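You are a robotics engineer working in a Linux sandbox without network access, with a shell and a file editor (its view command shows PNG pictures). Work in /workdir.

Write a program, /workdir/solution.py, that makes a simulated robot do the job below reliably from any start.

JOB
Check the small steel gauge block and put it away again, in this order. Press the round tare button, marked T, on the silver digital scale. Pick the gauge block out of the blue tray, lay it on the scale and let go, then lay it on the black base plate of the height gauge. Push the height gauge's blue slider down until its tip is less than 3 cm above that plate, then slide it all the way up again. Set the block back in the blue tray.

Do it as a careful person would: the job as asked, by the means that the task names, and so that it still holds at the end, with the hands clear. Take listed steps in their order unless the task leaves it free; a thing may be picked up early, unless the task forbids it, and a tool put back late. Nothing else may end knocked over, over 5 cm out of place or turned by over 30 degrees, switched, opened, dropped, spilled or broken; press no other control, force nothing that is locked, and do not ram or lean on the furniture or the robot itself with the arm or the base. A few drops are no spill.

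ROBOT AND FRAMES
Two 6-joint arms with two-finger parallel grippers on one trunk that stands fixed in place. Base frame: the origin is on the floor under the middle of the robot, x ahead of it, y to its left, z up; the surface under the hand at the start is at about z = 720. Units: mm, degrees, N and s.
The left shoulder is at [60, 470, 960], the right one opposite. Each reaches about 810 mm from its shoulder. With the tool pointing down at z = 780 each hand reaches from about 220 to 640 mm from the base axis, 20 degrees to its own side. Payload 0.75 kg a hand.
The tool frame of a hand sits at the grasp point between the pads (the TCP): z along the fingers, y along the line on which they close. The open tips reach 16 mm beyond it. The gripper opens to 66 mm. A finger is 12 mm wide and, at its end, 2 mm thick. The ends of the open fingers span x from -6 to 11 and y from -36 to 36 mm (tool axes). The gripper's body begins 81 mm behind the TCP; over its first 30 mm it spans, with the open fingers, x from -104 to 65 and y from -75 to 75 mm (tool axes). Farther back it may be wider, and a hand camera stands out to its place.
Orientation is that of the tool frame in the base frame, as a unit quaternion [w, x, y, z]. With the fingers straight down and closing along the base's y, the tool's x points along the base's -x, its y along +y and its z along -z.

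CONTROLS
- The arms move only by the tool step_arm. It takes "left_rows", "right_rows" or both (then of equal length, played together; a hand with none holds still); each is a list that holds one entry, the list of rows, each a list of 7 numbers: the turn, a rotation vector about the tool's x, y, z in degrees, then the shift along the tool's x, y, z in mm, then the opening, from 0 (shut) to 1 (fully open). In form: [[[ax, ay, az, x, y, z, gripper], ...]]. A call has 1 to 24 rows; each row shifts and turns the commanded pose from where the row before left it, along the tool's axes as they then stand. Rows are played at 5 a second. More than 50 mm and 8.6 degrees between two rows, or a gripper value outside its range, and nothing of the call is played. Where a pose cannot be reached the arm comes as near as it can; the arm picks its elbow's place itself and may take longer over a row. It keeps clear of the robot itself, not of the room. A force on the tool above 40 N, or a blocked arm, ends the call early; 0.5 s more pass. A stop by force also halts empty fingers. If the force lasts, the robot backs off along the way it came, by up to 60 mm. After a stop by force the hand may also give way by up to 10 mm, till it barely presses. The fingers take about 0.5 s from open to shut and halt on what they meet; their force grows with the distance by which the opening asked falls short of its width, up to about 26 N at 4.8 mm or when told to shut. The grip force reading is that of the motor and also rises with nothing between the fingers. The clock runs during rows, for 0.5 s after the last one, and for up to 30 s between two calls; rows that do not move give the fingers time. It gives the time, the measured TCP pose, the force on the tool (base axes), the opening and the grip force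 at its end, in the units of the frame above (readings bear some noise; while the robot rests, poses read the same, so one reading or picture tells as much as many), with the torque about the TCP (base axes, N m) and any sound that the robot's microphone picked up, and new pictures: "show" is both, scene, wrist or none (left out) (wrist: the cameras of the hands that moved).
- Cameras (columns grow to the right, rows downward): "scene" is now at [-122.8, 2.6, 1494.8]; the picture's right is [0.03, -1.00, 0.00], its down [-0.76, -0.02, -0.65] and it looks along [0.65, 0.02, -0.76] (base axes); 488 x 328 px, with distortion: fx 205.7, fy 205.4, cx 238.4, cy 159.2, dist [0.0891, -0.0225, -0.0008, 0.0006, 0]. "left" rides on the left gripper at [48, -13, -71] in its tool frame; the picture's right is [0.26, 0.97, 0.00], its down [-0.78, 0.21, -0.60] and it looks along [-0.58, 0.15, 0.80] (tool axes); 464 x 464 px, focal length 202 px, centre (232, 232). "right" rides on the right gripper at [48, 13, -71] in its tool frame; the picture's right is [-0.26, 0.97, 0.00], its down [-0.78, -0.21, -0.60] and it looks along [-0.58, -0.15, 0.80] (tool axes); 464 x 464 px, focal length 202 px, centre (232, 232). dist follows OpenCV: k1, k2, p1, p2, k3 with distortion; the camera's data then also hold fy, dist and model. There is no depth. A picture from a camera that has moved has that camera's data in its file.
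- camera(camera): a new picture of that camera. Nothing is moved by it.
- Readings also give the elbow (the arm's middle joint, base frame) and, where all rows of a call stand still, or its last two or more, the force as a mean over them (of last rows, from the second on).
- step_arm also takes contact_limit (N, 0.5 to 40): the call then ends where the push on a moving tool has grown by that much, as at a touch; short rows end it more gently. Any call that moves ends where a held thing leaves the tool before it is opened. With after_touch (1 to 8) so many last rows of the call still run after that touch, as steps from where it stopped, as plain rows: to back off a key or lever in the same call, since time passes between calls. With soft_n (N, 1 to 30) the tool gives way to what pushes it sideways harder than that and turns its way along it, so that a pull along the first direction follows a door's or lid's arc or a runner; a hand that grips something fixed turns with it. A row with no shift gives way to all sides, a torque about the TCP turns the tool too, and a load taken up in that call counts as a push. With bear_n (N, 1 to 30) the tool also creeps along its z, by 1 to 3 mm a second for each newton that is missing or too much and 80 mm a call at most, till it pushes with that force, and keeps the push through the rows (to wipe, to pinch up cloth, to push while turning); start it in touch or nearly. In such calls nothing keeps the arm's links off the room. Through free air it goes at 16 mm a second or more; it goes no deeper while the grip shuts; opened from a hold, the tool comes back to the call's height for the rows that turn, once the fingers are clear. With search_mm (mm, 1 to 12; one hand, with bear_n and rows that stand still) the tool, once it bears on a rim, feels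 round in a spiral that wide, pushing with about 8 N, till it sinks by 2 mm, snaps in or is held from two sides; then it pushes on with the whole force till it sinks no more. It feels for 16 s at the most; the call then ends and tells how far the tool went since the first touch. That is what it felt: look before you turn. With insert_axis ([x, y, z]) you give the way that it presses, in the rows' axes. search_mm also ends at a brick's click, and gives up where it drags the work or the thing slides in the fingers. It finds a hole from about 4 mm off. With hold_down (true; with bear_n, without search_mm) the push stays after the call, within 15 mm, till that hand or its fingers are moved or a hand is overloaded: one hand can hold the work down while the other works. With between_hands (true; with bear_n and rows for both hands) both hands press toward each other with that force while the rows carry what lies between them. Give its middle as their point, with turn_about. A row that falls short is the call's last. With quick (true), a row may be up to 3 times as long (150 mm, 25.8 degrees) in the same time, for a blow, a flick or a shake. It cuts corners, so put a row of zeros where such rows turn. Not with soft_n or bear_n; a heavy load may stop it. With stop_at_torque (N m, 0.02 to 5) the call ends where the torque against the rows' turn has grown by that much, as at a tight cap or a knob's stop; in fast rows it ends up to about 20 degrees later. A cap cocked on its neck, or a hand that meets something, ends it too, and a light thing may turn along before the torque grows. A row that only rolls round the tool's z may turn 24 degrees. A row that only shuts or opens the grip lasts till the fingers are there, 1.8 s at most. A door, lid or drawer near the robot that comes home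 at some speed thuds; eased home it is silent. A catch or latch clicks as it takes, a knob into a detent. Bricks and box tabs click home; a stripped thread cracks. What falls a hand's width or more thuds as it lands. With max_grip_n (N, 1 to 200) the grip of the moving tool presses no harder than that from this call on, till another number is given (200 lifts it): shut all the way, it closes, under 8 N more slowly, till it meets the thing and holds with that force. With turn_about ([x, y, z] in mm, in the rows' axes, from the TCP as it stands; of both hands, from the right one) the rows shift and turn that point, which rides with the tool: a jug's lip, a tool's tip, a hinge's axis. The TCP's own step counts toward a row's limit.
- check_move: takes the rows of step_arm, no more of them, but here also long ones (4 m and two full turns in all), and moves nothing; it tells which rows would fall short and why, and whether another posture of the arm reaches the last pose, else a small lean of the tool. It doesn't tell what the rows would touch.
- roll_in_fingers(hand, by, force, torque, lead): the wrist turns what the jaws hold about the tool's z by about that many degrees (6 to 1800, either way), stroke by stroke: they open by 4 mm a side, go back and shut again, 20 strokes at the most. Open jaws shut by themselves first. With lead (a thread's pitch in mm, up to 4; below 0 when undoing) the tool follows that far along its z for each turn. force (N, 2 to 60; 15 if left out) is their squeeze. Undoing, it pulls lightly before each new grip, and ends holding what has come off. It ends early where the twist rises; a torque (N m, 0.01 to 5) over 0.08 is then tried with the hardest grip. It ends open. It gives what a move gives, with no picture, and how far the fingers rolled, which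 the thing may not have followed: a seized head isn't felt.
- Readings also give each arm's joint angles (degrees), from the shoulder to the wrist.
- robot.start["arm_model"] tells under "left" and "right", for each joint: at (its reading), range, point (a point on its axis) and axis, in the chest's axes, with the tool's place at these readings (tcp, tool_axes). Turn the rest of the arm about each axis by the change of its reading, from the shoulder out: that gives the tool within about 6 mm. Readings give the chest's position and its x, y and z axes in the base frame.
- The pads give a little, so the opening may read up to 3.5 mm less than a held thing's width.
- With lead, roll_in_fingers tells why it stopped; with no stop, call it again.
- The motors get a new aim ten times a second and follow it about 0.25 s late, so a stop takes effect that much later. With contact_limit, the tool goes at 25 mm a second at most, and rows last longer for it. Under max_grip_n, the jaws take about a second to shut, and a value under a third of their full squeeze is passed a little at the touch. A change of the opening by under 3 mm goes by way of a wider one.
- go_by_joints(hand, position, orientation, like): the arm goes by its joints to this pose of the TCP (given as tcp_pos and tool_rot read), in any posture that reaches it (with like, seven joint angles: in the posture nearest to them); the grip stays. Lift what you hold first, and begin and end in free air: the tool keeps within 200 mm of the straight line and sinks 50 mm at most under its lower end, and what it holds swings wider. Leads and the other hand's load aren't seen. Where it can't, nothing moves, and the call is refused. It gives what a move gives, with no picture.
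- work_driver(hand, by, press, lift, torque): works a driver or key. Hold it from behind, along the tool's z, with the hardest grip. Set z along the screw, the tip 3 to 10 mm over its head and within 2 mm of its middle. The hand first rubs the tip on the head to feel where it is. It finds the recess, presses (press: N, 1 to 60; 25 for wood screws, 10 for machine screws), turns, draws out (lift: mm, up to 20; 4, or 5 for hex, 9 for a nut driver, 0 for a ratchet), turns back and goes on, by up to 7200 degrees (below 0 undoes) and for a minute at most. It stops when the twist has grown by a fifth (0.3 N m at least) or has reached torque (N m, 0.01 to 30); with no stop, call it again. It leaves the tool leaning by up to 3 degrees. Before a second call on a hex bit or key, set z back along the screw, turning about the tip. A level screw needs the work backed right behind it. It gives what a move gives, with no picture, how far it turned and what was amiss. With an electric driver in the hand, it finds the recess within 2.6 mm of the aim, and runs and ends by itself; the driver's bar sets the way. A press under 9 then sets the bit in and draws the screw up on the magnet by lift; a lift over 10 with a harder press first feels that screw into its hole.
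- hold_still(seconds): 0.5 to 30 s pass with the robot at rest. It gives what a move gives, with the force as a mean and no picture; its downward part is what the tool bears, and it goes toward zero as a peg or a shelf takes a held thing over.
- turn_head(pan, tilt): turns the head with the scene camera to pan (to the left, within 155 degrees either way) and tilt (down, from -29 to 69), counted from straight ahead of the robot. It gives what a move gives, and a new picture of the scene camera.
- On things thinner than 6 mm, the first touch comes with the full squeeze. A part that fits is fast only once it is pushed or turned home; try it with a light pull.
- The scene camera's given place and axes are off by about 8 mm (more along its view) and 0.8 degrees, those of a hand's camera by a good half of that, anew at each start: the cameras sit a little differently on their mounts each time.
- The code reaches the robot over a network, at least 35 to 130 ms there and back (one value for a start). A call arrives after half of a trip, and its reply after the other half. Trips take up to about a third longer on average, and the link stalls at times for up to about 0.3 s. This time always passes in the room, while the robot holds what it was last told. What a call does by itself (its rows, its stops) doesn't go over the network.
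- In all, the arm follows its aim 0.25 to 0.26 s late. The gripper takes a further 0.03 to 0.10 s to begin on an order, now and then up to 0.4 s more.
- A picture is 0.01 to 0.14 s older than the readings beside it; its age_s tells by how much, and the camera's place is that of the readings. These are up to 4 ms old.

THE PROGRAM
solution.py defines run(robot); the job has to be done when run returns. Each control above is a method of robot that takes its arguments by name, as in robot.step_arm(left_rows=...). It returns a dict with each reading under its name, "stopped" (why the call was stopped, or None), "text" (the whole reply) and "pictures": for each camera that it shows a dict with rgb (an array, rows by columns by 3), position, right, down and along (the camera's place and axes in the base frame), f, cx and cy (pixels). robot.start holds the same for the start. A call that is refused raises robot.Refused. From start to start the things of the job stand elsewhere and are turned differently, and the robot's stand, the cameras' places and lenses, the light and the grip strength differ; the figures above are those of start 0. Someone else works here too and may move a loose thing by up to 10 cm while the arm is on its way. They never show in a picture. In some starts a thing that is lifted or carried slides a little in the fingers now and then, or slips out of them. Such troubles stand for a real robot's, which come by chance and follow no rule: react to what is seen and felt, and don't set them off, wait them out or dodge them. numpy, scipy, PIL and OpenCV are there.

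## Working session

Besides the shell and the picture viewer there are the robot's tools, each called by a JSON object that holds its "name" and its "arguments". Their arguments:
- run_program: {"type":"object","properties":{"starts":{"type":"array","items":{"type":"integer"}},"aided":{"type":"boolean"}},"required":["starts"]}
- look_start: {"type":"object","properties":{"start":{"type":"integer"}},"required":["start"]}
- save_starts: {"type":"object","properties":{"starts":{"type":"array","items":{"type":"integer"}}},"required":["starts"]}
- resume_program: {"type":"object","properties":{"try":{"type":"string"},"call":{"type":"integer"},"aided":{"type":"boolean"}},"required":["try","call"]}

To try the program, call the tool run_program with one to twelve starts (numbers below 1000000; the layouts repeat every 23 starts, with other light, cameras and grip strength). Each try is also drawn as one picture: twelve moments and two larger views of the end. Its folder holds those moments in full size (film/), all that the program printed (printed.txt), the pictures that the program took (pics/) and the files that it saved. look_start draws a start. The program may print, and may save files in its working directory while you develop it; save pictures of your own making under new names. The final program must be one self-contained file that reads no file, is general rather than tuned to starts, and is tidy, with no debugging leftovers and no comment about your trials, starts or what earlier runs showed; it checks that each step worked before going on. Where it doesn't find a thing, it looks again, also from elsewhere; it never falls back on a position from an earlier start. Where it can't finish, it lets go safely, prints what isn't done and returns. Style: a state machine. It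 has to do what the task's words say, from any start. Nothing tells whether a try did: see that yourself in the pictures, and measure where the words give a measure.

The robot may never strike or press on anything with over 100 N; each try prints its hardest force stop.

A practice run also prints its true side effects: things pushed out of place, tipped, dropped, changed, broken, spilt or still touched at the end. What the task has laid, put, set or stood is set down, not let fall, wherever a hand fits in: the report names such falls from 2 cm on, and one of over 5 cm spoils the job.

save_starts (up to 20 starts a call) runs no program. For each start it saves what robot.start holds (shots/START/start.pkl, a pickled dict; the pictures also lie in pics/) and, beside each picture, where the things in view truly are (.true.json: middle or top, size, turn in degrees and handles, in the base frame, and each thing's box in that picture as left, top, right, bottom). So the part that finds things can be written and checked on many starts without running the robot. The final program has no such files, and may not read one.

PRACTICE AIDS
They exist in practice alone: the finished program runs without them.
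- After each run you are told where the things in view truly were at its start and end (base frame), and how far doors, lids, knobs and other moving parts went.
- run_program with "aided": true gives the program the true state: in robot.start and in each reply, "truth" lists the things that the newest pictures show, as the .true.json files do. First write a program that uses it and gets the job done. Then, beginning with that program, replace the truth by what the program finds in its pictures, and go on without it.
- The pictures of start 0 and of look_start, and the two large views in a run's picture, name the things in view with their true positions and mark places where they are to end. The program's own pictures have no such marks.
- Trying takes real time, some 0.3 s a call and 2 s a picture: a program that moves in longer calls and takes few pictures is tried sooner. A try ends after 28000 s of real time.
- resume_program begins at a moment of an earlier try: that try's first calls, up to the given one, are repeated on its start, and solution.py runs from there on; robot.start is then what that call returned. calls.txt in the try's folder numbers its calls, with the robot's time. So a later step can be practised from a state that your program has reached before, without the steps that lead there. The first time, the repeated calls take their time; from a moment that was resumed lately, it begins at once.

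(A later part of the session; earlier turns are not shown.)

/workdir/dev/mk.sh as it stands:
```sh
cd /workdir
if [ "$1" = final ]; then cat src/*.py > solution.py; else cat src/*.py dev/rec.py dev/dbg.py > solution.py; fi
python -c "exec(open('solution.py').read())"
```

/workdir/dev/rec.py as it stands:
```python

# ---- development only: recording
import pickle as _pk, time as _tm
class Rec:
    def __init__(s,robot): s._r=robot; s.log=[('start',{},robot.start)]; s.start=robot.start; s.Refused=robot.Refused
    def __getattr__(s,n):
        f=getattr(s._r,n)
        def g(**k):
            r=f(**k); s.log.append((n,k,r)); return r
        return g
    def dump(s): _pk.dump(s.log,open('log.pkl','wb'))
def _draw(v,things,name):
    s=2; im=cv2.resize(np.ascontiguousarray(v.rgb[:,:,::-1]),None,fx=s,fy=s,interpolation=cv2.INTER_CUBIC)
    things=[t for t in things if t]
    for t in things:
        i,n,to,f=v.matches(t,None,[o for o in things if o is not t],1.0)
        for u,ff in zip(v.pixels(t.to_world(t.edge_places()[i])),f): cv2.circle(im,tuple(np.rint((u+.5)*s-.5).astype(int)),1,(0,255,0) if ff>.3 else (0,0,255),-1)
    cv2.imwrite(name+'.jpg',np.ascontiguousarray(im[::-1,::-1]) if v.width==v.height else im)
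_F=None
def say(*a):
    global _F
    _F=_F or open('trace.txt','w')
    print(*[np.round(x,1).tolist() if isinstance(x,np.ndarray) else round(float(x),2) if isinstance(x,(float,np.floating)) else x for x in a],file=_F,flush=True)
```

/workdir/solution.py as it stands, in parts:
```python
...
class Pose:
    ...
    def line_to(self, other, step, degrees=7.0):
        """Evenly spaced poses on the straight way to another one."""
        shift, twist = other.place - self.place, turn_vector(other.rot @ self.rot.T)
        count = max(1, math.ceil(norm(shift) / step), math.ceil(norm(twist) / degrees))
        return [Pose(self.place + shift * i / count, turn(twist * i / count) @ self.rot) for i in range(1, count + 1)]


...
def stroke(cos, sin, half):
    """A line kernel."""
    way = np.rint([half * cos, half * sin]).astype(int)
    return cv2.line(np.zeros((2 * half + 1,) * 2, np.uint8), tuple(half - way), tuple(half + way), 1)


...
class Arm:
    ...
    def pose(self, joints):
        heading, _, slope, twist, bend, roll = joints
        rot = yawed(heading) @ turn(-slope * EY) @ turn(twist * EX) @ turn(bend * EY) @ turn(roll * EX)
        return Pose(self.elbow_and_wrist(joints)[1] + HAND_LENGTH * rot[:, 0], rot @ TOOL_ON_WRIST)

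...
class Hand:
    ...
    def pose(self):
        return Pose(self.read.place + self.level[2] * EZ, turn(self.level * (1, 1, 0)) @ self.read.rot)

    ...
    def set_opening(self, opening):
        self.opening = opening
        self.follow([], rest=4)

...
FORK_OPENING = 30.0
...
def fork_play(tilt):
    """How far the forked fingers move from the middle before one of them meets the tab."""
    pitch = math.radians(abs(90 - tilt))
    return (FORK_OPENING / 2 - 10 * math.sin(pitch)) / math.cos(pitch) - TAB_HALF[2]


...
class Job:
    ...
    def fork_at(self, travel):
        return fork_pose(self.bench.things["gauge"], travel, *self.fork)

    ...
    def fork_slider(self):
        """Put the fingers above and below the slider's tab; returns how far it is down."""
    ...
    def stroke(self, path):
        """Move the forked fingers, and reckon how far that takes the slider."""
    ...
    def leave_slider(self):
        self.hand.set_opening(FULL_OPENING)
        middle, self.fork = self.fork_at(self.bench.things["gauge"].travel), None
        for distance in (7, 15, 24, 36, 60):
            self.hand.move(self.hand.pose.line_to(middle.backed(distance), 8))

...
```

```bash
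cd /workdir; rm -rf /tmp/src_039; cp -r src /tmp/src_039; cat > dev/x_rev.py <<'EOF'
_su=Job.slide_up
def _su2(j):
    r=_su(j)
    if j.step==6 and not getattr(j,'_did',0):
        j._did=1
        t=j.fork_slider(); j.hand.set_opening(FORK_OPENING)
        j.stroke(j.hand.pose.line_to(j.fork_at(9+fork_play(j.fork.tilt)),7)); j.leave_slider()
        j.bench.things['gauge'].travel=0.0
    return r
Job.slide_up=_su2
EOF
cat src/*.py dev/rec.py dev/dbg.py dev/x_rev.py > solution.py; python -c "exec(open('solution.py').read())"
```

```text
(no output)
```

{"name": "run_program", "arguments": {"starts": [14,5,2]}}

```text
start 14: the program ran to its end; ended at 344 s after 207 calls; force stops 0; side effects: none; picture: runs/040_start14/film.png
truly, at the start (base frame, mm): digital scale tare button middle [245.0, -156.0, 739.0], slid to -0.0 (shut 0.0, open 2.0); gauge block middle [387.0, 34.0, 728.0], turned -135.0 degrees; digital scale pan top [358.0, -191.0, 738.0], turned -135.0 degrees; height gauge plate top [577.0, -14.0, 760.0], turned -135.0 degrees; gauge slider middle [636.0, -78.0, 908.0], slid to 1.5 (shut 0.0, open 90.0); parts tray top [387.0, 34.0, 724.0], turned -45.0 degrees; digital scale middle [345.0, -178.0, 729.0], turned -135.0 degrees; parts tray middle [387.0, 34.0, 737.0], turned -45.0 degrees; aluminium blank middle [398.0, -380.0, 732.0], turned -132.0 degrees; chip brush middle [575.0, -238.0, 728.0], turned -129.0 degrees
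truly, at the end (base frame, mm): gauge block middle [388.0, 32.0, 728.0], turned -46.0 degrees; digital scale pan top [358.0, -191.0, 738.0], turned -135.0 degrees; height gauge plate top [577.0, -14.0, 760.0], turned -135.0 degrees; gauge slider middle [637.0, -78.0, 909.0], slid to 0.8 (shut 0.0, open 90.0); parts tray top [387.0, 33.0, 724.0], turned -45.0 degrees; milled part middle [317.0, -546.0, 732.0], turned -139.0 degrees; aluminium blank middle [398.0, -380.0, 732.0], turned -132.0 degrees
truly, parts that move: digital scale tare button slides from 0 (shut) to 2 (open) mm: -0 at the start, -0 to 2 on the way, -0 at the end; gauge slider slides from 0 (shut) to 90 (open) mm: 1.5 at the start, -0 to 79 on the way, 0.8 at the end
Could not pick up the block: the block slipped out of the fingers.
The job is done.

start 5: the program ran to its end; ended at 308 s after 200 calls; force stops 0; side effects: none; picture: runs/040_start5/film.png
truly, at the start (base frame, mm): digital scale tare button middle [322.0, -371.0, 739.0], slid to -0.0 (shut 0.0, open 2.0); gauge block middle [464.0, -181.0, 728.0], turned -135.0 degrees; digital scale pan top [434.0, -406.0, 738.0], turned -135.0 degrees; height gauge plate top [653.0, -229.0, 760.0], turned -135.0 degrees; gauge slider middle [713.0, -293.0, 908.0], slid to 1.5 (shut 0.0, open 90.0); parts tray top [464.0, -181.0, 724.0], turned -45.0 degrees; milled part middle [735.0, 571.0, 946.0], turned -135.0 degrees; digital scale middle [422.0, -393.0, 729.0], turned -135.0 degrees; milled part middle [819.0, 486.0, 976.0], turned -135.0 degrees
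truly, at the end (base frame, mm): digital scale tare button middle [322.0, -371.0, 739.0], slid to -0.0 (shut 0.0, open 2.0); gauge block middle [469.0, -178.0, 728.0], turned -136.0 degrees; digital scale pan top [434.0, -406.0, 738.0], turned -135.0 degrees; height gauge plate top [654.0, -229.0, 760.0], turned -135.0 degrees; gauge slider middle [713.0, -293.0, 909.0], slid to 0.0 (shut 0.0, open 90.0); parts tray top [464.0, -181.0, 724.0], turned -45.0 degrees; digital scale middle [422.0, -393.0, 729.0], turned -135.0 degrees; aluminium blank middle [475.0, -595.0, 732.0], turned -132.0 degrees
truly, parts that move: digital scale tare button slides from 0 (shut) to 2 (open) mm: -0 at the start, -0 to 2 on the way, -0 at the end; gauge slider slides from 0 (shut) to 90 (open) mm: 1.5 at the start, -0 to 79.3 on the way, 0 at the end
The job is done.

start 2: the program ran to its end; ended at 402 s after 239 calls; force stops 0; side effects: none; picture: runs/040_start2/film.png
truly, at the start (base frame, mm): digital scale tare button middle [450.0, -35.0, 739.0], slid to -0.0 (shut 0.0, open 2.0); gauge block middle [416.0, 200.0, 728.0], turned -90.0 degrees; digital scale pan top [554.0, 20.0, 738.0], turned -90.0 degrees; height gauge plate top [584.0, 300.0, 760.0], turned -90.0 degrees; gauge slider middle [671.0, 297.0, 908.0], slid to 1.5 (shut 0.0, open 90.0); parts tray top [416.0, 200.0, 724.0], turned 0.0 degrees; digital scale middle [536.0, 20.0, 729.0], turned -90.0 degrees; parts tray middle [416.0, 200.0, 737.0], turned 0.0 degrees
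truly, at the end (base frame, mm): digital scale tare button middle [450.0, -35.0, 739.0], slid to -0.0 (shut 0.0, open 2.0); gauge block middle [397.0, 199.0, 728.0], turned -90.0 degrees; digital scale pan top [554.0, 20.0, 738.0], turned -90.0 degrees; height gauge plate top [584.0, 300.0, 760.0], turned -90.0 degrees; gauge slider middle [671.0, 297.0, 909.0], slid to 0.0 (shut 0.0, open 90.0); parts tray top [416.0, 200.0, 724.0], turned 0.0 degrees
truly, parts that move: digital scale tare button slides from 0 (shut) to 2 (open) mm: -0 at the start, -0 to 2 on the way, -0 at the end; gauge slider slides from 0 (shut) to 90 (open) mm: 1.5 at the start, -0 to 75.7 on the way, 0 at the end
Could not pick up the block: the block has moved.
Could not slide the slider up: the slider is still 4 mm down.
The job is done.
```

```bash
cd /workdir; python dev/sum.py 040; for s in 14 2; do echo "--- $s"; grep -v '^   #' runs/040_start$s/trace.txt | awk '/== review/{f=1} f' | cut -c1-150; done; sh dev/mk.sh
```

```text
040_start2 402s |find |tare s+0 |pick |seek s-1n |lay s+1 |check |pick !!the block has moved!! |pick s-1n |lay s-0 |check |DN |UP !!the slider is still 4 mm down!! |UP |pick s-0n |lay s+3 |check |review |UP |clear
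040_start5 308s |find |tare s-2 |pick |seek s-1n |lay s-0 |check |pick s-3n |lay s+3 |check |DN |UP |pick s+0n |lay s+2 |check |review |UP |clear
040_start14 344s |find |tare s+0 |pick |seek s-2n |lay s-0 |check |pick s-1n !!the block slipped out of the fingers!! |pick |seek s-1n |lay s+2 |check |DN |UP |pick s-3n |lay 46tr.41 s+5 |check |review |clear
--- 14
== review 7 call 203
  plan_fork right Fork(bearing=40, tilt=70, roll=-90) 0.9s
  50sv OK gauge 0.58 0.59 [619.6, -69.5, 720.0] -50.01 0.18 lv [0.5, -1.1, 7.5]  0.7s
  51sl OK gauge 0.59 0.59 [619.4, -69.8, 720.0] -50.15 -0.1 lv [0.3, -0.9, 8.2]  0.7s
== clear 8 call 206
--- 2
== review 7 call 212
  plan_fork left Fork(bearing=20, tilt=70, roll=90) 0.6s
  52sv OK gauge 0.54 0.5 [615.7, 301.3, 720.0] -1.52 8.41 lv [-3.4, -0.4, 1.1]  0.8s
  53sl OK gauge 0.54 0.5 [615.7, 301.2, 720.0] -1.45 8.41 lv [-3.4, -0.4, 1.3]  0.9s
== slide_up 7 call 215
  plan_fork left Fork(bearing=20, tilt=70, roll=90) 0.7s
  54sv OK gauge 0.53 0.54 [615.4, 300.9, 720.0] -1.37 8.35 lv [-3.4, -0.5, 1.2]  0.7s
  55sl OK gauge 0.56 0.53 [615.4, 300.5, 720.0] -0.8 8.37 lv [-3.4, -0.5, 1.1]  0.7s
  56sl OK gauge 0.53 0.48 [613.9, 300.5, 720.0] -0.89 8.24 lv [-3.4, -0.8, 1.0]  1.0s
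  57sl OK gauge 0.52 0.43 [612.8, 300.0, 720.0] -0.52 7.27 lv [-3.7, -0.3, 2.1]  0.8s
  58sl OK gauge 0.55 0.42 [613.2, 299.6, 720.0] -0.78 -0.24 lv [-3.7, -0.3, 1.9]  0.7s
== clear 8 call 238
```

View /workdir/runs/040_start14/film.png

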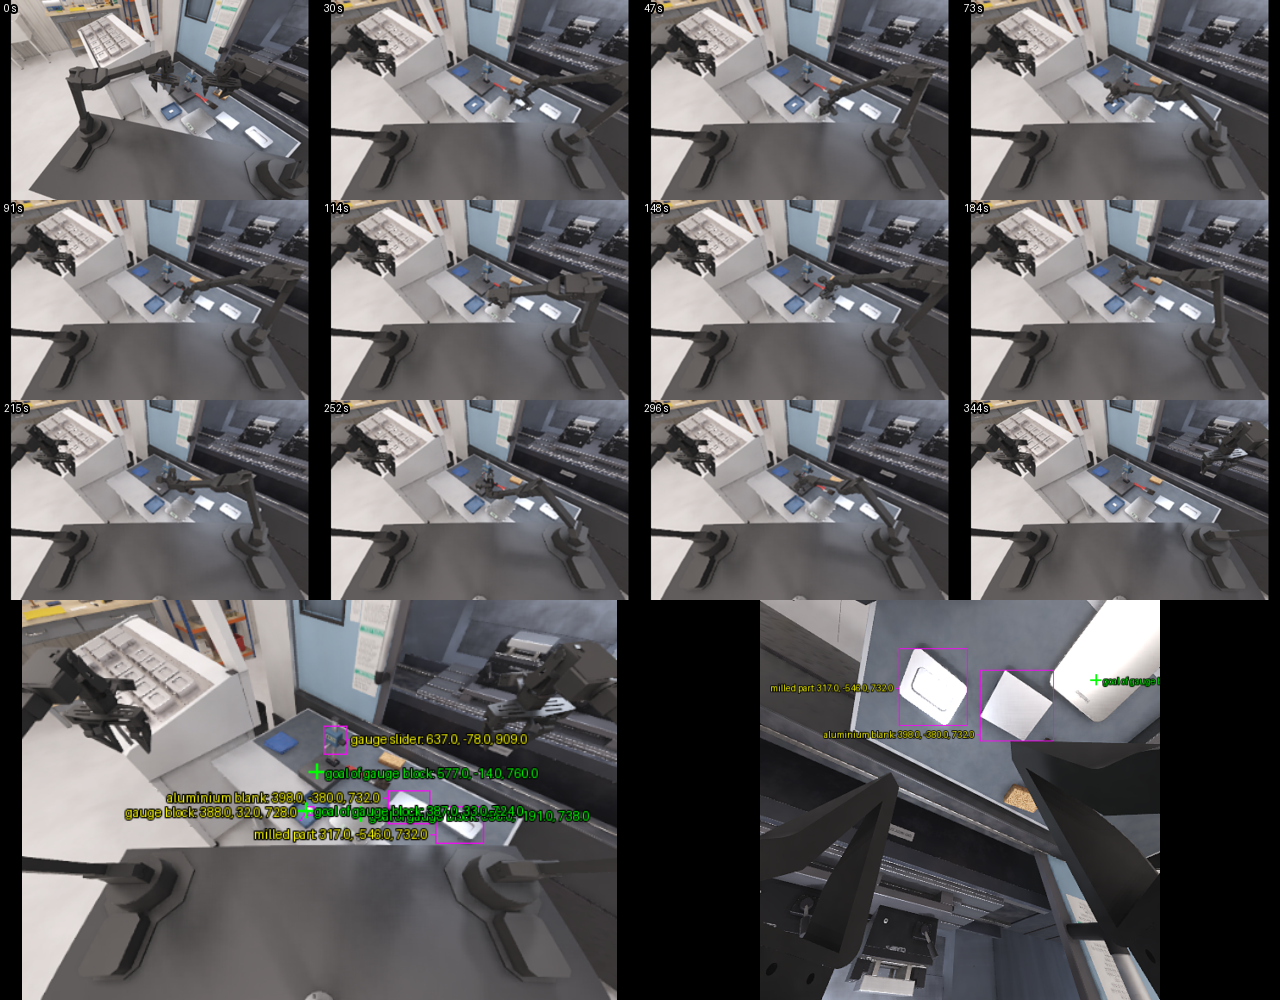

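{"name": "run_program", "arguments": {"starts": [160,161,162,163,164,165,166,167,168,169,170,171]}}

```text
start 160: the program ran to its end; ended at 264 s after 152 calls; force stops 0; side effects: none; picture: runs/041_start160/film.png
truly, at the start (base frame, mm): digital scale tare button middle [334.0, -85.0, 739.0], slid to -0.0 (shut 0.0, open 2.0); gauge block middle [300.0, 150.0, 728.0], turned -90.0 degrees; digital scale pan top [438.0, -30.0, 738.0], turned -90.0 degrees; height gauge plate top [468.0, 250.0, 760.0], turned -90.0 degrees; gauge slider middle [555.0, 247.0, 908.0], slid to 1.5 (shut 0.0, open 90.0); parts tray top [300.0, 150.0, 724.0], turned 0.0 degrees; height gauge middle [495.0, 250.0, 858.0], turned -90.0 degrees; digital scale middle [420.0, -30.0, 729.0], turned -90.0 degrees; parts tray middle [300.0, 150.0, 737.0], turned 0.0 degrees; wiping cloth middle [555.0, 530.0, 730.0], turned -87.0 degrees
truly, at the end (base frame, mm): digital scale tare button middle [334.0, -85.0, 739.0], slid to -0.0 (shut 0.0, open 2.0); gauge block middle [290.0, 148.0, 728.0], turned -91.0 degrees; digital scale pan top [438.0, -30.0, 738.0], turned -90.0 degrees; height gauge plate top [468.0, 250.0, 760.0], turned -90.0 degrees; gauge slider middle [555.0, 247.0, 909.0], slid to 0.1 (shut 0.0, open 90.0); parts tray top [300.0, 150.0, 724.0], turned 0.0 degrees; milled part middle [306.0, 873.0, 1007.0], turned -90.0 degrees; wiping cloth middle [555.0, 530.0, 730.0], turned -87.0 degrees
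truly, parts that move: digital scale tare button slides from 0 (shut) to 2 (open) mm: -0 at the start, -0 to 2 on the way, -0 at the end; gauge slider slides from 0 (shut) to 90 (open) mm: 1.5 at the start, -0 to 74.6 on the way, 0.1 at the end
The job is done.

start 161: the program ran to its end; ended at 314 s after 171 calls; force stops 0; side effects: none; picture: runs/041_start161/film.png
truly, at the start (base frame, mm): digital scale tare button middle [432.0, -85.0, 739.0], slid to -0.0 (shut 0.0, open 2.0); gauge block middle [398.0, 150.0, 728.0], turned -90.0 degrees; digital scale pan top [536.0, -30.0, 738.0], turned -90.0 degrees; height gauge plate top [566.0, 250.0, 760.0], turned -90.0 degrees; gauge slider middle [653.0, 247.0, 908.0], slid to 1.5 (shut 0.0, open 90.0); parts tray top [398.0, 150.0, 724.0], turned 0.0 degrees; parts tray middle [398.0, 150.0, 737.0], turned 0.0 degrees; height gauge middle [593.0, 250.0, 858.0], turned -90.0 degrees; digital scale middle [518.0, -30.0, 729.0], turned -90.0 degrees
truly, at the end (base frame, mm): gauge block middle [400.0, 149.0, 728.0], turned -91.0 degrees; digital scale pan top [536.0, -30.0, 738.0], turned -90.0 degrees; height gauge plate top [566.0, 250.0, 760.0], turned -90.0 degrees; gauge slider middle [653.0, 247.0, 909.0], slid to 0.1 (shut 0.0, open 90.0); parts tray top [398.0, 150.0, 724.0], turned 0.0 degrees; wiping cloth middle [555.0, 530.0, 730.0], turned -87.0 degrees
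truly, parts that move: digital scale tare button slides from 0 (shut) to 2 (open) mm: -0 at the start, -0 to 2 on the way, -0 at the end; gauge slider slides from 0 (shut) to 90 (open) mm: 1.5 at the start, -0 to 78.6 on the way, 0.1 at the end
The job is done.

start 162: the program ran to its end; ended at 283 s after 161 calls; force stops 0; side effects: none; picture: runs/041_start162/film.png
truly, at the start (base frame, mm): digital scale tare button middle [334.0, -150.0, 739.0], slid to -0.0 (shut 0.0, open 2.0); gauge block middle [300.0, 85.0, 728.0], turned -90.0 degrees; digital scale pan top [438.0, -95.0, 738.0], turned -90.0 degrees; height gauge plate top [468.0, 185.0, 760.0], turned -90.0 degrees; gauge slider middle [555.0, 182.0, 908.0], slid to 1.5 (shut 0.0, open 90.0); parts tray top [300.0, 85.0, 724.0], turned 0.0 degrees; parts tray middle [300.0, 85.0, 737.0], turned 0.0 degrees; digital scale middle [420.0, -95.0, 729.0], turned -90.0 degrees; height gauge middle [495.0, 185.0, 858.0], turned -90.0 degrees
truly, at the end (base frame, mm): digital scale tare button middle [334.0, -150.0, 739.0], slid to -0.0 (shut 0.0, open 2.0); gauge block middle [302.0, 84.0, 728.0], turned -91.0 degrees; digital scale pan top [438.0, -95.0, 738.0], turned -90.0 degrees; height gauge plate top [468.0, 185.0, 760.0], turned -90.0 degrees; gauge slider middle [555.0, 182.0, 909.0], slid to 0.0 (shut 0.0, open 90.0); parts tray top [300.0, 85.0, 724.0], turned 0.0 degrees; wiping cloth middle [505.0, 580.0, 730.0], turned -87.0 degrees
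truly, parts that move: digital scale tare button slides from 0 (shut) to 2 (open) mm: -0 at the start, -0 to 2 on the way, -0 at the end; gauge slider slides from 0 (shut) to 90 (open) mm: 1.5 at the start, -0 to 73 on the way, 0 at the end
The job is done.

start 163: the program ran to its end; ended at 288 s after 158 calls; force stops 0; side effects: none; picture: runs/041_start163/film.png
truly, at the start (base frame, mm): digital scale tare button middle [450.0, -35.0, 739.0], slid to -0.0 (shut 0.0, open 2.0); gauge block middle [416.0, 200.0, 728.0], turned -90.0 degrees; digital scale pan top [554.0, 20.0, 738.0], turned -90.0 degrees; height gauge plate top [584.0, 300.0, 760.0], turned -90.0 degrees; gauge slider middle [671.0, 297.0, 908.0], slid to 1.5 (shut 0.0, open 90.0); parts tray top [416.0, 200.0, 724.0], turned 0.0 degrees; parts tray middle [416.0, 200.0, 737.0], turned 0.0 degrees; digital scale middle [536.0, 20.0, 729.0], turned -90.0 degrees
truly, at the end (base frame, mm): digital scale tare button middle [450.0, -35.0, 739.0], slid to -0.0 (shut 0.0, open 2.0); gauge block middle [433.0, 202.0, 728.0], turned -90.0 degrees; digital scale pan top [554.0, 20.0, 738.0], turned -90.0 degrees; height gauge plate top [584.0, 300.0, 760.0], turned -90.0 degrees; gauge slider middle [671.0, 297.0, 908.0], slid to 1.2 (shut 0.0, open 90.0); parts tray top [416.0, 200.0, 724.0], turned 0.0 degrees
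truly, parts that move: digital scale tare button slides from 0 (shut) to 2 (open) mm: -0 at the start, -0 to 2 on the way, -0 at the end; gauge slider slides from 0 (shut) to 90 (open) mm: 1.5 at the start, -0 to 74.3 on the way, 1.2 at the end
The job is done.

start 164: the program ran to its end; ended at 316 s after 171 calls; force stops 0; side effects: none; picture: runs/041_start164/film.png
truly, at the start (base frame, mm): digital scale tare button middle [384.0, -40.0, 739.0], slid to -0.0 (shut 0.0, open 2.0); gauge block middle [350.0, 195.0, 728.0], turned -90.0 degrees; digital scale pan top [488.0, 15.0, 738.0], turned -90.0 degrees; height gauge plate top [518.0, 295.0, 760.0], turned -90.0 degrees; gauge slider middle [605.0, 292.0, 908.0], slid to 1.5 (shut 0.0, open 90.0); parts tray top [350.0, 195.0, 724.0], turned 0.0 degrees; digital scale middle [470.0, 15.0, 729.0], turned -90.0 degrees; parts tray middle [350.0, 195.0, 737.0], turned 0.0 degrees
truly, at the end (base frame, mm): digital scale tare button middle [384.0, -40.0, 739.0], slid to -0.0 (shut 0.0, open 2.0); gauge block middle [347.0, 191.0, 728.0], turned -91.0 degrees; digital scale pan top [488.0, 15.0, 738.0], turned -90.0 degrees; height gauge plate top [518.0, 295.0, 760.0], turned -90.0 degrees; gauge slider middle [605.0, 292.0, 909.0], slid to 0.1 (shut 0.0, open 90.0); parts tray top [350.0, 195.0, 724.0], turned 0.0 degrees
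truly, parts that move: digital scale tare button slides from 0 (shut) to 2 (open) mm: -0 at the start, -0 to 2 on the way, -0 at the end; gauge slider slides from 0 (shut) to 90 (open) mm: 1.5 at the start, -0 to 74.5 on the way, 0.1 at the end
Could not pick up the block: the block was not where it had been.
The job is done.

start 165: the program ran to its end; ended at 345 s after 175 calls; force stops 0; side effects: none; picture: runs/041_start165/film.png
truly, at the start (base frame, mm): digital scale tare button middle [364.0, -35.0, 739.0], slid to -0.0 (shut 0.0, open 2.0); gauge block middle [330.0, 200.0, 728.0], turned -90.0 degrees; digital scale pan top [468.0, 20.0, 738.0], turned -90.0 degrees; height gauge plate top [498.0, 300.0, 760.0], turned -90.0 degrees; gauge slider middle [585.0, 297.0, 908.0], slid to 1.5 (shut 0.0, open 90.0); parts tray top [330.0, 200.0, 724.0], turned 0.0 degrees; digital scale middle [450.0, 20.0, 729.0], turned -90.0 degrees; parts tray middle [330.0, 200.0, 737.0], turned 0.0 degrees
truly, at the end (base frame, mm): gauge block middle [328.0, 197.0, 728.0], turned 88.0 degrees; digital scale pan top [468.0, 20.0, 738.0], turned -90.0 degrees; height gauge plate top [498.0, 300.0, 760.0], turned -90.0 degrees; gauge slider middle [585.0, 297.0, 909.0], slid to 0.1 (shut 0.0, open 90.0); parts tray top [330.0, 200.0, 724.0], turned 0.0 degrees; height gauge middle [525.0, 300.0, 858.0], turned -90.0 degrees
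truly, parts that move: digital scale tare button slides from 0 (shut) to 2 (open) mm: -0 at the start, -0 to 2 on the way, -0 at the end; gauge slider slides from 0 (shut) to 90 (open) mm: 1.5 at the start, -0 to 75.5 on the way, 0.1 at the end
Could not pick up the block: the block was not where it had been.
The job is done.

start 166: the program ran to its end; ended at 264 s after 160 calls; force stops 0; side effects: none; picture: runs/041_start166/film.png
truly, at the start (base frame, mm): digital scale tare button middle [322.0, -371.0, 739.0], slid to -0.0 (shut 0.0, open 2.0); gauge block middle [464.0, -181.0, 728.0], turned -135.0 degrees; digital scale pan top [434.0, -406.0, 738.0], turned -135.0 degrees; height gauge plate top [653.0, -229.0, 760.0], turned -135.0 degrees; gauge slider middle [713.0, -293.0, 908.0], slid to 1.5 (shut 0.0, open 90.0); parts tray top [464.0, -181.0, 724.0], turned -45.0 degrees; milled part middle [735.0, 571.0, 946.0], turned -135.0 degrees; digital scale middle [422.0, -393.0, 729.0], turned -135.0 degrees; milled part middle [819.0, 486.0, 976.0], turned -135.0 degrees
truly, at the end (base frame, mm): digital scale tare button middle [322.0, -371.0, 739.0], slid to -0.0 (shut 0.0, open 2.0); gauge block middle [463.0, -182.0, 728.0], turned -135.0 degrees; digital scale pan top [434.0, -406.0, 738.0], turned -135.0 degrees; height gauge plate top [653.0, -229.0, 760.0], turned -135.0 degrees; gauge slider middle [713.0, -293.0, 909.0], slid to 0.1 (shut 0.0, open 90.0); parts tray top [464.0, -181.0, 724.0], turned -45.0 degrees; digital scale middle [422.0, -393.0, 729.0], turned -135.0 degrees; aluminium blank middle [475.0, -595.0, 732.0], turned -132.0 degrees
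truly, parts that move: digital scale tare button slides from 0 (shut) to 2 (open) mm: -0 at the start, -0 to 2 on the way, -0 at the end; gauge slider slides from 0 (shut) to 90 (open) mm: 1.5 at the start, -0 to 79 on the way, 0.1 at the end
The job is done.

start 167: the program ran to its end; ended at 280 s after 168 calls; force stops 0; side effects: none; picture: runs/041_start167/film.png
truly, at the start (base frame, mm): digital scale tare button middle [434.0, 86.0, 739.0], slid to -0.0 (shut 0.0, open 2.0); gauge block middle [400.0, 321.0, 728.0], turned -90.0 degrees; digital scale pan top [538.0, 141.0, 738.0], turned -90.0 degrees; height gauge plate top [568.0, 421.0, 760.0], turned -90.0 degrees; gauge slider middle [655.0, 418.0, 908.0], slid to 1.5 (shut 0.0, open 90.0); parts tray top [400.0, 321.0, 724.0], turned 0.0 degrees; parts tray middle [400.0, 321.0, 737.0], turned 0.0 degrees
truly, at the end (base frame, mm): gauge block middle [424.0, 320.0, 728.0], turned -72.0 degrees; digital scale pan top [538.0, 141.0, 738.0], turned -90.0 degrees; height gauge plate top [568.0, 421.0, 760.0], turned -90.0 degrees; gauge slider middle [655.0, 418.0, 909.0], slid to 0.0 (shut 0.0, open 90.0); parts tray top [400.0, 321.0, 724.0], turned 0.0 degrees; parts tray middle [400.0, 321.0, 737.0], turned 0.0 degrees; height gauge middle [595.0, 421.0, 858.0], turned -90.0 degrees
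truly, parts that move: digital scale tare button slides from 0 (shut) to 2 (open) mm: -0 at the start, -0 to 2 on the way, -0 at the end; gauge slider slides from 0 (shut) to 90 (open) mm: 1.5 at the start, -0 to 77.1 on the way, 0 at the end
The job is done.

start 168: the program ran to its end; ended at 343 s after 195 calls; force stops 0; side effects: none; picture: runs/041_start168/film.png
truly, at the start (base frame, mm): digital scale tare button middle [334.0, -187.0, 739.0], slid to -0.0 (shut 0.0, open 2.0); gauge block middle [300.0, 48.0, 728.0], turned -90.0 degrees; digital scale pan top [438.0, -132.0, 738.0], turned -90.0 degrees; height gauge plate top [468.0, 148.0, 760.0], turned -90.0 degrees; gauge slider middle [555.0, 145.0, 908.0], slid to 1.5 (shut 0.0, open 90.0); parts tray top [300.0, 48.0, 724.0], turned 0.0 degrees; parts tray middle [300.0, 48.0, 737.0], turned 0.0 degrees; height gauge middle [495.0, 148.0, 858.0], turned -90.0 degrees; digital scale middle [420.0, -132.0, 729.0], turned -90.0 degrees
truly, at the end (base frame, mm): digital scale tare button middle [334.0, -187.0, 739.0], slid to -0.0 (shut 0.0, open 2.0); gauge block middle [346.0, 47.0, 728.0], turned -90.0 degrees; digital scale pan top [438.0, -132.0, 738.0], turned -90.0 degrees; height gauge plate top [468.0, 148.0, 760.0], turned -90.0 degrees; gauge slider middle [556.0, 145.0, 909.0], slid to 0.1 (shut 0.0, open 90.0); parts tray top [299.0, 46.0, 724.0], turned 0.0 degrees; milled part middle [256.0, 823.0, 1007.0], turned -90.0 degrees; wiping cloth middle [505.0, 480.0, 730.0], turned -87.0 degrees; milled part middle [136.0, 823.0, 976.0], turned -90.0 degrees
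truly, parts that move: digital scale tare button slides from 0 (shut) to 2 (open) mm: -0 at the start, -0 to 2 on the way, -0 at the end; gauge slider slides from 0 (shut) to 90 (open) mm: 1.5 at the start, -0 to 77 on the way, 0.1 at the end
Could not pick up the block: the block slipped out of the fingers.
The job is done.

start 169: the program ran to its end; ended at 633 s after 307 calls; force stops 0; side effects: none; picture: runs/041_start169/film.png
truly, at the start (base frame, mm): digital scale tare button middle [384.0, -156.0, 739.0], slid to -0.0 (shut 0.0, open 2.0); gauge block middle [350.0, 79.0, 728.0], turned -90.0 degrees; digital scale pan top [488.0, -101.0, 738.0], turned -90.0 degrees; height gauge plate top [518.0, 179.0, 760.0], turned -90.0 degrees; gauge slider middle [605.0, 176.0, 908.0], slid to 1.5 (shut 0.0, open 90.0); parts tray top [350.0, 79.0, 724.0], turned 0.0 degrees; parts tray middle [350.0, 79.0, 737.0], turned 0.0 degrees; digital scale middle [470.0, -101.0, 729.0], turned -90.0 degrees
truly, at the end (base frame, mm): digital scale tare button middle [384.0, -156.0, 739.0], slid to -0.0 (shut 0.0, open 2.0); gauge block middle [359.0, 83.0, 728.0], turned 90.0 degrees; digital scale pan top [488.0, -101.0, 738.0], turned -90.0 degrees; height gauge plate top [518.0, 179.0, 760.0], turned -90.0 degrees; gauge slider middle [605.0, 176.0, 907.0], slid to 1.9 (shut 0.0, open 90.0); parts tray top [350.0, 79.0, 724.0], turned 0.0 degrees; wiping cloth middle [555.0, 530.0, 730.0], turned -87.0 degrees
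truly, parts that move: digital scale tare button slides from 0 (shut) to 2 (open) mm: -0 at the start, -0 to 2 on the way, -0 at the end; gauge slider slides from 0 (shut) to 90 (open) mm: 1.5 at the start, -0 to 75.4 on the way, 1.9 at the end
Could not lay the block down: the block slipped out of the fingers.
Could not drag the block to where it can be picked up: the gauge was not where it had been.
Could not lay the block down: the gauge has moved.
Could not slide the slider up: the slider is still 3 mm down.
The job is done.

start 170: the program ran to its end; ended at 302 s after 169 calls; force stops 0; side effects: none; picture: runs/041_start170/film.png
truly, at the start (base frame, mm): digital scale tare button middle [384.0, -149.0, 739.0], slid to -0.0 (shut 0.0, open 2.0); gauge block middle [350.0, 86.0, 728.0], turned -90.0 degrees; digital scale pan top [488.0, -94.0, 738.0], turned -90.0 degrees; height gauge plate top [518.0, 186.0, 760.0], turned -90.0 degrees; gauge slider middle [605.0, 183.0, 908.0], slid to 1.5 (shut 0.0, open 90.0); parts tray top [350.0, 86.0, 724.0], turned 0.0 degrees; parts tray middle [350.0, 86.0, 737.0], turned 0.0 degrees; height gauge middle [545.0, 186.0, 858.0], turned -90.0 degrees; digital scale middle [470.0, -94.0, 729.0], turned -90.0 degrees
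truly, at the end (base frame, mm): digital scale tare button middle [384.0, -149.0, 739.0], slid to -0.0 (shut 0.0, open 2.0); gauge block middle [330.0, 87.0, 728.0], turned -90.0 degrees; digital scale pan top [488.0, -94.0, 738.0], turned -90.0 degrees; height gauge plate top [518.0, 186.0, 760.0], turned -90.0 degrees; gauge slider middle [605.0, 183.0, 909.0], slid to 0.1 (shut 0.0, open 90.0); parts tray top [350.0, 86.0, 724.0], turned 0.0 degrees
truly, parts that move: digital scale tare button slides from 0 (shut) to 2 (open) mm: -0 at the start, -0 to 2 on the way, -0 at the end; gauge slider slides from 0 (shut) to 90 (open) mm: 1.5 at the start, -0 to 75.6 on the way, 0.1 at the end
Could not pick up the block: the block has moved.
The job is done.

start 171: the program ran to its end; ended at 411 s after 209 calls; force stops 0; side effects: none; picture: runs/041_start171/film.png
truly, at the start (base frame, mm): digital scale tare button middle [443.0, 170.0, 739.0], slid to -0.0 (shut 0.0, open 2.0); gauge block middle [253.0, 313.0, 728.0], turned -45.0 degrees; digital scale pan top [478.0, 283.0, 738.0], turned -45.0 degrees; height gauge plate top [301.0, 502.0, 760.0], turned -45.0 degrees; gauge slider middle [365.0, 561.0, 908.0], slid to 1.5 (shut 0.0, open 90.0); parts tray top [253.0, 313.0, 724.0], turned 45.0 degrees; height gauge middle [320.0, 521.0, 858.0], turned -45.0 degrees; parts tray middle [253.0, 313.0, 737.0], turned 45.0 degrees; digital scale middle [465.0, 270.0, 729.0], turned -45.0 degrees; chip brush middle [525.0, 500.0, 728.0], turned -39.0 degrees
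truly, at the end (base frame, mm): gauge block middle [225.0, 284.0, 728.0], turned -45.0 degrees; digital scale pan top [478.0, 283.0, 738.0], turned -45.0 degrees; height gauge plate top [302.0, 504.0, 760.0], turned -45.0 degrees; gauge slider middle [365.0, 563.0, 909.0], slid to 0.0 (shut 0.0, open 90.0); parts tray top [253.0, 312.0, 724.0], turned 45.0 degrees; height gauge middle [321.0, 523.0, 858.0], turned -45.0 degrees; parts tray middle [253.0, 312.0, 737.0], turned 45.0 degrees; chip brush middle [525.0, 500.0, 728.0], turned -39.0 degrees; digital scale middle [465.0, 270.0, 729.0], turned -45.0 degrees
truly, parts that move: digital scale tare button slides from 0 (shut) to 2 (open) mm: -0 at the start, -0 to 2 on the way, -0 at the end; gauge slider slides from 0 (shut) to 90 (open) mm: 1.5 at the start, -0 to 75.1 on the way, 0 at the end
Could not pick up the block: the block was not where it had been.
Could not pick up the block: the block slipped out of the fingers.
Could not pick up the block: the left arm was stopped: stopped in row 1 (left hand): the held thing left the tool; the commanded pose is now the measured one.
The job is done.
```

```bash
cd /workdir; python dev/sum.py 041; echo; grep -v '^   #' runs/041_start169/trace.txt | awk '/== lay/{f=1} f' | cut -c1-140
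```

```text
041_start160 264s |find |tare s-0 |pick |seek s+1n |lay s+3 |check |pick s-1n |lay s+2 |check |DN |UP |pick s-0n |lay s+2 |check |review |clear
041_start161 314s |find |tare s-0 |pick |seek s-1n |lay s+1 |check 16fb.41 |pick 19fb.44 s+0n |lay s+1 |check |DN |UP |pick s-0n |lay s+1 |check |review |clear
041_start162 283s |find |tare s-0 |pick |seek s-0n |lay s+0 |check |pick s+1n |lay s+3 |check |DN |UP |pick s-1n |lay s+3 |check |review |clear
041_start163 288s |find |tare s-0 |pick |seek s+1n |lay s+4 |check |pick s-2n |lay s+2 |check |DN |UP |pick s+0n |lay s+1 |check |review |clear
041_start164 316s |find |tare s+1 |pick |seek s+1n |lay s+0 |check |pick s-3n |lay s+4 |check |DN |UP |pick 34fbX !!the block was not where it had been!! |pick |seek s-1n |lay s-0 |check |review |clear
041_start165 344s |find |tare s+1 |pick |seek s+0n |lay s+2 |check |pick s+0n |lay s-0 |check |DN |UP |pick 34fbX !!the block was not where it had been!! |pick |seek s-0n |lay s+2 |check |review |clear
041_start166 264s |find |tare s-3 |pick |seek s+1n |lay s-0 |check |pick s+0n |lay s+1 |check |DN |UP |pick s+1n |lay s+3 |check |review |clear
041_start167 280s |find 03ov.44 |tare s-2 |pick |seek s+0n |lay s+0 |check |pick 18fb.39 s-0n |lay 22tr.43 s+2 |check |DN |UP |pick s-2n |lay s+1 |check |review |clear
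041_start168 342s |find |tare s-1 |pick |seek s+1n |lay s+1 |check |pick 20fb.4 s-1n !!the block slipped out of the fingers!! |pick |seek s+0n |lay s+3 |check |DN |UP |pick s-3n |lay s+2 |check |review |clear
041_start169 633s |find |tare s+1 |pick |seek s-1n |lay s+3 |check 16fb.41 |pick s-0n |lay !!the block slipped out of the fingers!! |pick |seek 24sbX 27sbX 28svX 29sb.23 31sbX 33sbX 35sb.27 |drag 38svX 39svX !!the gauge was not where it had been!! |pick |drag s+2 F34 |pick |drag s+1 49svX |pick 51svX s+3 |lay 55svX 57trX !!the gauge has moved!! |lay s+5 |check |DN |UP !!the slider is still 3 mm down!! |UP |pick s+0n |lay 79tr.41 s+0 |check |review |clear
041_start170 302s |find |tare s+0 |pick |seek s-1n |lay s-1 |check |pick !!the block has moved!! |pick s+0n |lay s+3 |check |DN |UP |pick s+1n |lay s+0 |check |review |clear
041_start171 411s |find |tare s+2 |pick |seek s-0n |lay s+1 |check |pick 18fb.43 s-1n |lay s+2 |check |DN |UP |pick 34fbX !!the block was not where it had been!! |pick |seek s+0n !!the block slipped out of the fingers!! |pick |seek !!the left arm was stopped: stopped in row 1 (lef!! !!the left arm was stopped: stopped in row 1 (lef!! |pick |seek s-0n |lay s+4 |check |review |UP |clear

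== lay 2 call 37
  13sv OK scale 0.7 0.76 [470.2, -101.7, 720.0] -1.37 0.0 lv [-3.0, -0.1, 3.9]  0.6s
  14tr OK scale 0.7 0.6 [470.2, -100.1, 720.0] -1.28 0.0 lv [-2.9, -0.1, 4.6]  0.5s
  sink 5.49 miss [2.2, -1.4, 3.1]
== check 2 call 60
  15sv OK scale 0.68 0.94 [470.1, -101.6, 720.0] -1.52 0.0 lv [-2.9, -0.1, 4.2]  0.6s
  16fb OK 0 0.41 0.72 [446.6, -55.7, 738.0] -55.59 0.0 lv [-2.8, -0.1, 4.1] scale 5.2s
== pick 3 call 63
  carry 1.18 left 30 0 44.0
  17sv OK scale 0.66 0.95 [468.5, -102.3, 720.0] -1.81 0.0 lv [-2.7, -0.2, 4.5]  0.7s
  18fb OK 0 0.54 0.58 [447.0, -56.6, 738.0] -52.89 0.0 lv [-2.8, -0.2, 5.7] scale 0.2s
  19fb OK 0 0.59 0.74 [447.1, -54.9, 738.0] -54.57 0.0 lv [-2.7, -0.0, 5.2] scale 0.4s
  20fb OK 0 0.59 0.58 [447.7, -54.6, 738.0] -54.04 0.0 lv [-2.6, 0.0, 6.1] scale 0.3s
  sink None miss [-0.1, -0.1, -0.0]
== lay 3 call 77
!! the block slipped out of the fingers
== recover 3 call 78
== pick 3 call 78
== seek_block 3 call 78
  21sv OK gauge 0.55 0.18 [550.3, 181.2, 720.0] -1.19 -0.55 lv [-2.4, -0.4, 5.7]  1.2s
  22sb OK 0 0.36 0.4 [444.4, 82.3, 720.0] 63.2 0.0 lv [-2.4, -0.4, 5.7] None 12.5s
  23sv OK tray 0.64 0.36 [356.8, 83.7, 720.0] -0.94 0.0 lv [-2.1, 1.2, 3.1]  0.9s
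  24sb FAIL lv [-2.1, 1.2, 3.1] None 4.6s
  25ch [458.0, 102.5, 720.0] -> [343.0, 92.5, 735.0] [688.0, -52.5, 735.0] [448.0, -67.5, 735.0]
  26sv OK tray 0.69 0.75 [357.3, 80.5, 720.0] -2.13 0.0 lv [-2.4, -2.3, 5.2]  1.0s
  27sb FAIL lv [-2.4, -2.3, 5.2] None 5.2s
  28sv FAIL lv [-0.3, -0.1, 3.4]  2.7s
  29sb OK 0 0.23 0.75 [684.8, -77.4, 720.0] 5.84 0.0 lv [-0.3, -0.1, 3.4] None 2.3s
  30sv OK scale 0.58 0.15 [475.7, -87.0, 720.0] -1.52 0.0 lv [-0.3, -1.6, 3.9]  0.6s
  31sb FAIL lv [-0.3, -1.6, 3.9] None 1.4s
  32sv OK scale 0.69 0.82 [470.2, -100.0, 720.0] -1.34 0.0 lv [-2.7, -0.1, 4.0]  0.7s
  33sb FAIL lv [-2.7, -0.1, 4.0] None 3.8s
  34sv OK gauge 0.61 0.15 [545.6, 173.9, 720.0] -2.44 -0.55 lv [-1.4, -0.8, 7.1]  1.0s
  35sb OK 0 0.27 0.45 [437.2, 77.8, 720.0] 61.05 0.0 lv [-1.4, -0.8, 7.1] None 14.7s
  36sv OK tray 0.57 0.43 [350.5, 84.5, 720.0] -1.47 0.0 lv [-2.1, -0.3, 5.6]  1.0s
  37sb OK 0 0.4 0.58 [443.7, 83.9, 720.0] 63.89 0.0 lv [-2.1, -0.3, 5.6] None 2.6s
  carry inf None None None None
== drag 3 call 102
  plan_pull left (np.float64(-120.0), 3, 0) [21.6, -23.6, 0.0] 3.3s
  38sv FAIL lv [-2.1, -0.3, 5.6]  2.8s
  39sv FAIL lv [-2.1, -0.3, 5.6]  2.8s
  40ov OK gauge 0.5 0.71 [553.4, 201.3, 720.0] 0.4 0.98 lv [0.0, 0.0, 0.0]  3.4s
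!! the gauge was not where it had been
== recover 3 call 109
== pick 3 call 109
  carry inf None None None None
== drag 3 call 109
  plan_pull left (np.float64(-20.0), 3, 0) [12.4, -29.5, 0.0] 7.9s
  41sv OK gauge 0.58 0.31 [545.6, 180.6, 720.0] -1.13 0.23 lv [-2.8, 1.0, 7.8]  1.1s
  42fb OK 0 0.76 0.54 [440.5, 81.3, 720.0] 63.92 0.0 lv [-2.8, 1.0, 5.2] None 0.3s
  43fb OK 0 0.65 0.41 [442.9, 82.4, 720.0] 64.0 0.0 lv [-2.8, 1.1, 3.2] None 11.0s
  sink 5.6 miss [1.1, -1.0, 2.2]
  44sv OK tray 0.65 0.3 [337.4, 81.4, 720.0] -0.96 0.0 lv [-3.2, 7.0, -2.6]  1.0s
  45fb OK 0 0.77 0.63 [437.4, 52.8, 720.0] 64.9 0.0 lv [-3.2, 7.2, 0.7] None 0.3s
== pick 3 call 133
  carry inf None None None None
== drag 3 call 133
  plan_pull left (np.float64(-80.0), 8, 0) [32.0, -0.5, 0.0] 23.5s
  46sv OK tray 0.59 0.33 [335.4, 84.6, 720.0] 1.65 0.0 lv [-2.6, 7.2, -4.5]  0.9s
  47fb OK 0 0.73 0.75 [436.1, 56.4, 720.0] 65.65 0.0 lv [-2.6, 7.2, -1.2] None 0.3s
  48fb OK 0 0.7 0.75 [445.4, 54.9, 720.0] 63.48 0.0 lv [-2.6, 7.1, 3.2] None 0.5s
  sink 6.6 miss [1.3, -0.6, 1.3]
  49sv FAIL lv [-2.6, 7.1, 3.2]  1.2s
  50fb OK 0 0.83 0.75 [466.6, 56.9, 720.0] 64.25 0.0 lv [-2.4, 7.1, 3.7] None 0.2s
== pick 3 call 162
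  carry 2.3 left 8 2 44.0
  51sv FAIL lv [-2.4, 7.1, 3.7]  3.2s
  52fb OK 0 0.75 0.75 [467.7, 57.9, 720.0] 63.15 0.0 lv [-2.4, 7.1, 2.5] None 0.3s
  53fb OK 0 0.76 0.74 [478.4, 54.8, 720.0] 63.6 0.0 lv [-2.4, 7.2, 8.0] None 0.6s
  54fb OK 0 0.72 0.75 [482.1, 53.6, 720.0] 63.01 0.0 lv [-2.3, 7.3, 6.5] None 0.6s
  sink 7.0 miss [1.0, -0.8, 3.4]
== lay 3 call 182
  55sv FAIL lv [-2.3, 7.3, 6.5]  0.7s
  56sv OK gauge 0.52 0.2 [526.1, 184.8, 720.0] -1.55 0.09 lv [-1.5, 4.0, 16.8]  1.0s
  57tr FAIL lv [-1.5, 4.0, 16.8]  0.4s
  58sv OK gauge 0.55 0.17 [540.4, 179.5, 720.0] -1.0 0.09 lv [-1.8, 2.1, 15.8]  1.1s
!! the gauge has moved
== recover 3 call 192
== lay 3 call 192
  59sv OK gauge 0.54 0.19 [538.8, 173.4, 720.0] -1.38 0.09 lv [-4.4, 1.4, 9.1]  0.8s
  60tr OK gauge 0.47 0.11 [542.8, 176.7, 720.0] -1.61 0.09 lv [-4.4, 1.5, 11.3]  0.5s
  sink 4.01 miss [1.3, -0.3, 4.7]
== check 3 call 206
  61sv OK gauge 0.6 0.31 [544.5, 181.1, 720.0] -1.3 1.41 lv [-1.7, -0.5, 6.1]  1.0s
  62fb OK 0 0.77 0.75 [481.6, 208.8, 760.0] -250.11 0.0 lv [-1.8, -0.5, 3.1] gauge 0.3s
== slide_down 4 call 209
  plan_fork left Fork(bearing=20, tilt=70, roll=90) 0.6s
  63sv OK gauge 0.54 0.54 [549.7, 181.2, 720.0] -0.23 1.96 lv [-1.4, 1.3, -3.7]  1.1s
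  64sl OK gauge 0.55 0.55 [550.3, 181.1, 720.0] -0.13 2.31 lv [-1.2, 1.1, -4.4]  1.1s
  65sl OK gauge 0.54 0.44 [547.6, 179.2, 720.0] 0.38 1.25 lv [-1.7, 1.4, -2.5]  0.7s
  66sl OK gauge 0.51 0.38 [546.3, 178.1, 720.0] 0.73 -0.25 lv [-2.0, 1.9, -1.1]  0.8s
  67sl OK gauge 0.48 0.29 [547.5, 177.7, 720.0] 0.24 75.93 lv [-2.1, 2.1, -4.2]  0.9s
== slide_up 5 call 227
  68sl OK gauge 0.53 0.37 [547.3, 176.1, 720.0] -0.88 3.31 lv [-1.0, 1.8, -6.4]  0.8s
!! the slider is still 3 mm down
== recover 5 call 244
== slide_up 5 call 244
  plan_fork left Fork(bearing=20, tilt=70, roll=90) 0.9s
  69sv OK gauge 0.56 0.53 [549.0, 180.8, 720.0] 0.04 1.88 lv [-1.5, 1.6, -2.5]  1.1s
  70sl OK gauge 0.56 0.52 [548.9, 180.6, 720.0] 0.27 1.24 lv [-1.5, 1.7, -1.3]  0.8s
  71sl OK gauge 0.55 0.42 [547.7, 179.3, 720.0] 0.39 1.84 lv [-1.6, 1.4, -2.7]  1.1s
  72sl OK gauge 0.52 0.39 [546.6, 178.1, 720.0] 0.55 0.28 lv [-2.0, 1.8, -1.3]  0.8s
  73sl OK gauge 0.57 0.41 [546.6, 177.9, 720.0] 0.32 0.44 lv [-1.7, 2.2, -1.8]  0.9s
== pick 6 call 266
  carry 1.4 left 8 2 44.0
  74sv OK gauge 0.6 0.34 [541.8, 181.3, 720.0] -1.21 0.24 lv [-1.3, 0.2, 8.4]  1.0s
  75fb OK 0 0.75 0.75 [479.1, 209.1, 760.0] -250.48 0.0 lv [-1.3, 0.2, 4.3] gauge 0.2s
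  76fb OK 0 0.73 0.75 [481.0, 207.0, 760.0] -250.78 0.0 lv [-1.3, 0.2, 3.3] gauge 0.7s
  77fb OK 0 0.72 0.58 [481.7, 206.4, 760.0] -250.92 0.0 lv [-1.3, 0.2, 3.2] gauge 0.6s
  sink None miss [-1.2, 0.3, 0.3]
== lay 6 call 279
  78sv OK tray 0.67 0.43 [369.6, 83.7, 720.0] -1.3 0.0 lv [-1.3, -6.6, 0.6]  1.0s
  79tr OK tray 0.41 0.18 [363.6, 83.3, 720.0] 2.36 0.0 lv [-1.2, -6.6, 1.6]  0.6s
  80sv OK tray 0.65 0.34 [360.6, 86.2, 720.0] -1.06 0.0 lv [-0.5, -3.7, 2.2]  1.0s
  sink 6.5 miss [1.7, -3.4, 0.5]
== check 6 call 299
  81sv OK tray 0.67 0.5 [353.9, 82.4, 720.0] -1.36 0.0 lv [-2.0, -0.6, 2.2]  1.4s
  82fb OK 0 0.71 0.58 [363.1, 86.4, 724.0] 178.67 0.0 lv [-2.0, -0.6, 1.2] tray 0.3s
== review 7 call 302
  plan_fork left Fork(bearing=20, tilt=62, roll=90) 0.8s
  83sv OK gauge 0.5 0.51 [549.0, 182.3, 720.0] 0.4 1.54 lv [-1.8, 1.0, -0.7]  0.8s
  84sl OK gauge 0.51 0.51 [549.7, 182.2, 720.0] 0.46 1.93 lv [-1.7, 0.8, -1.5]  0.9s
== clear 8 call 306
```

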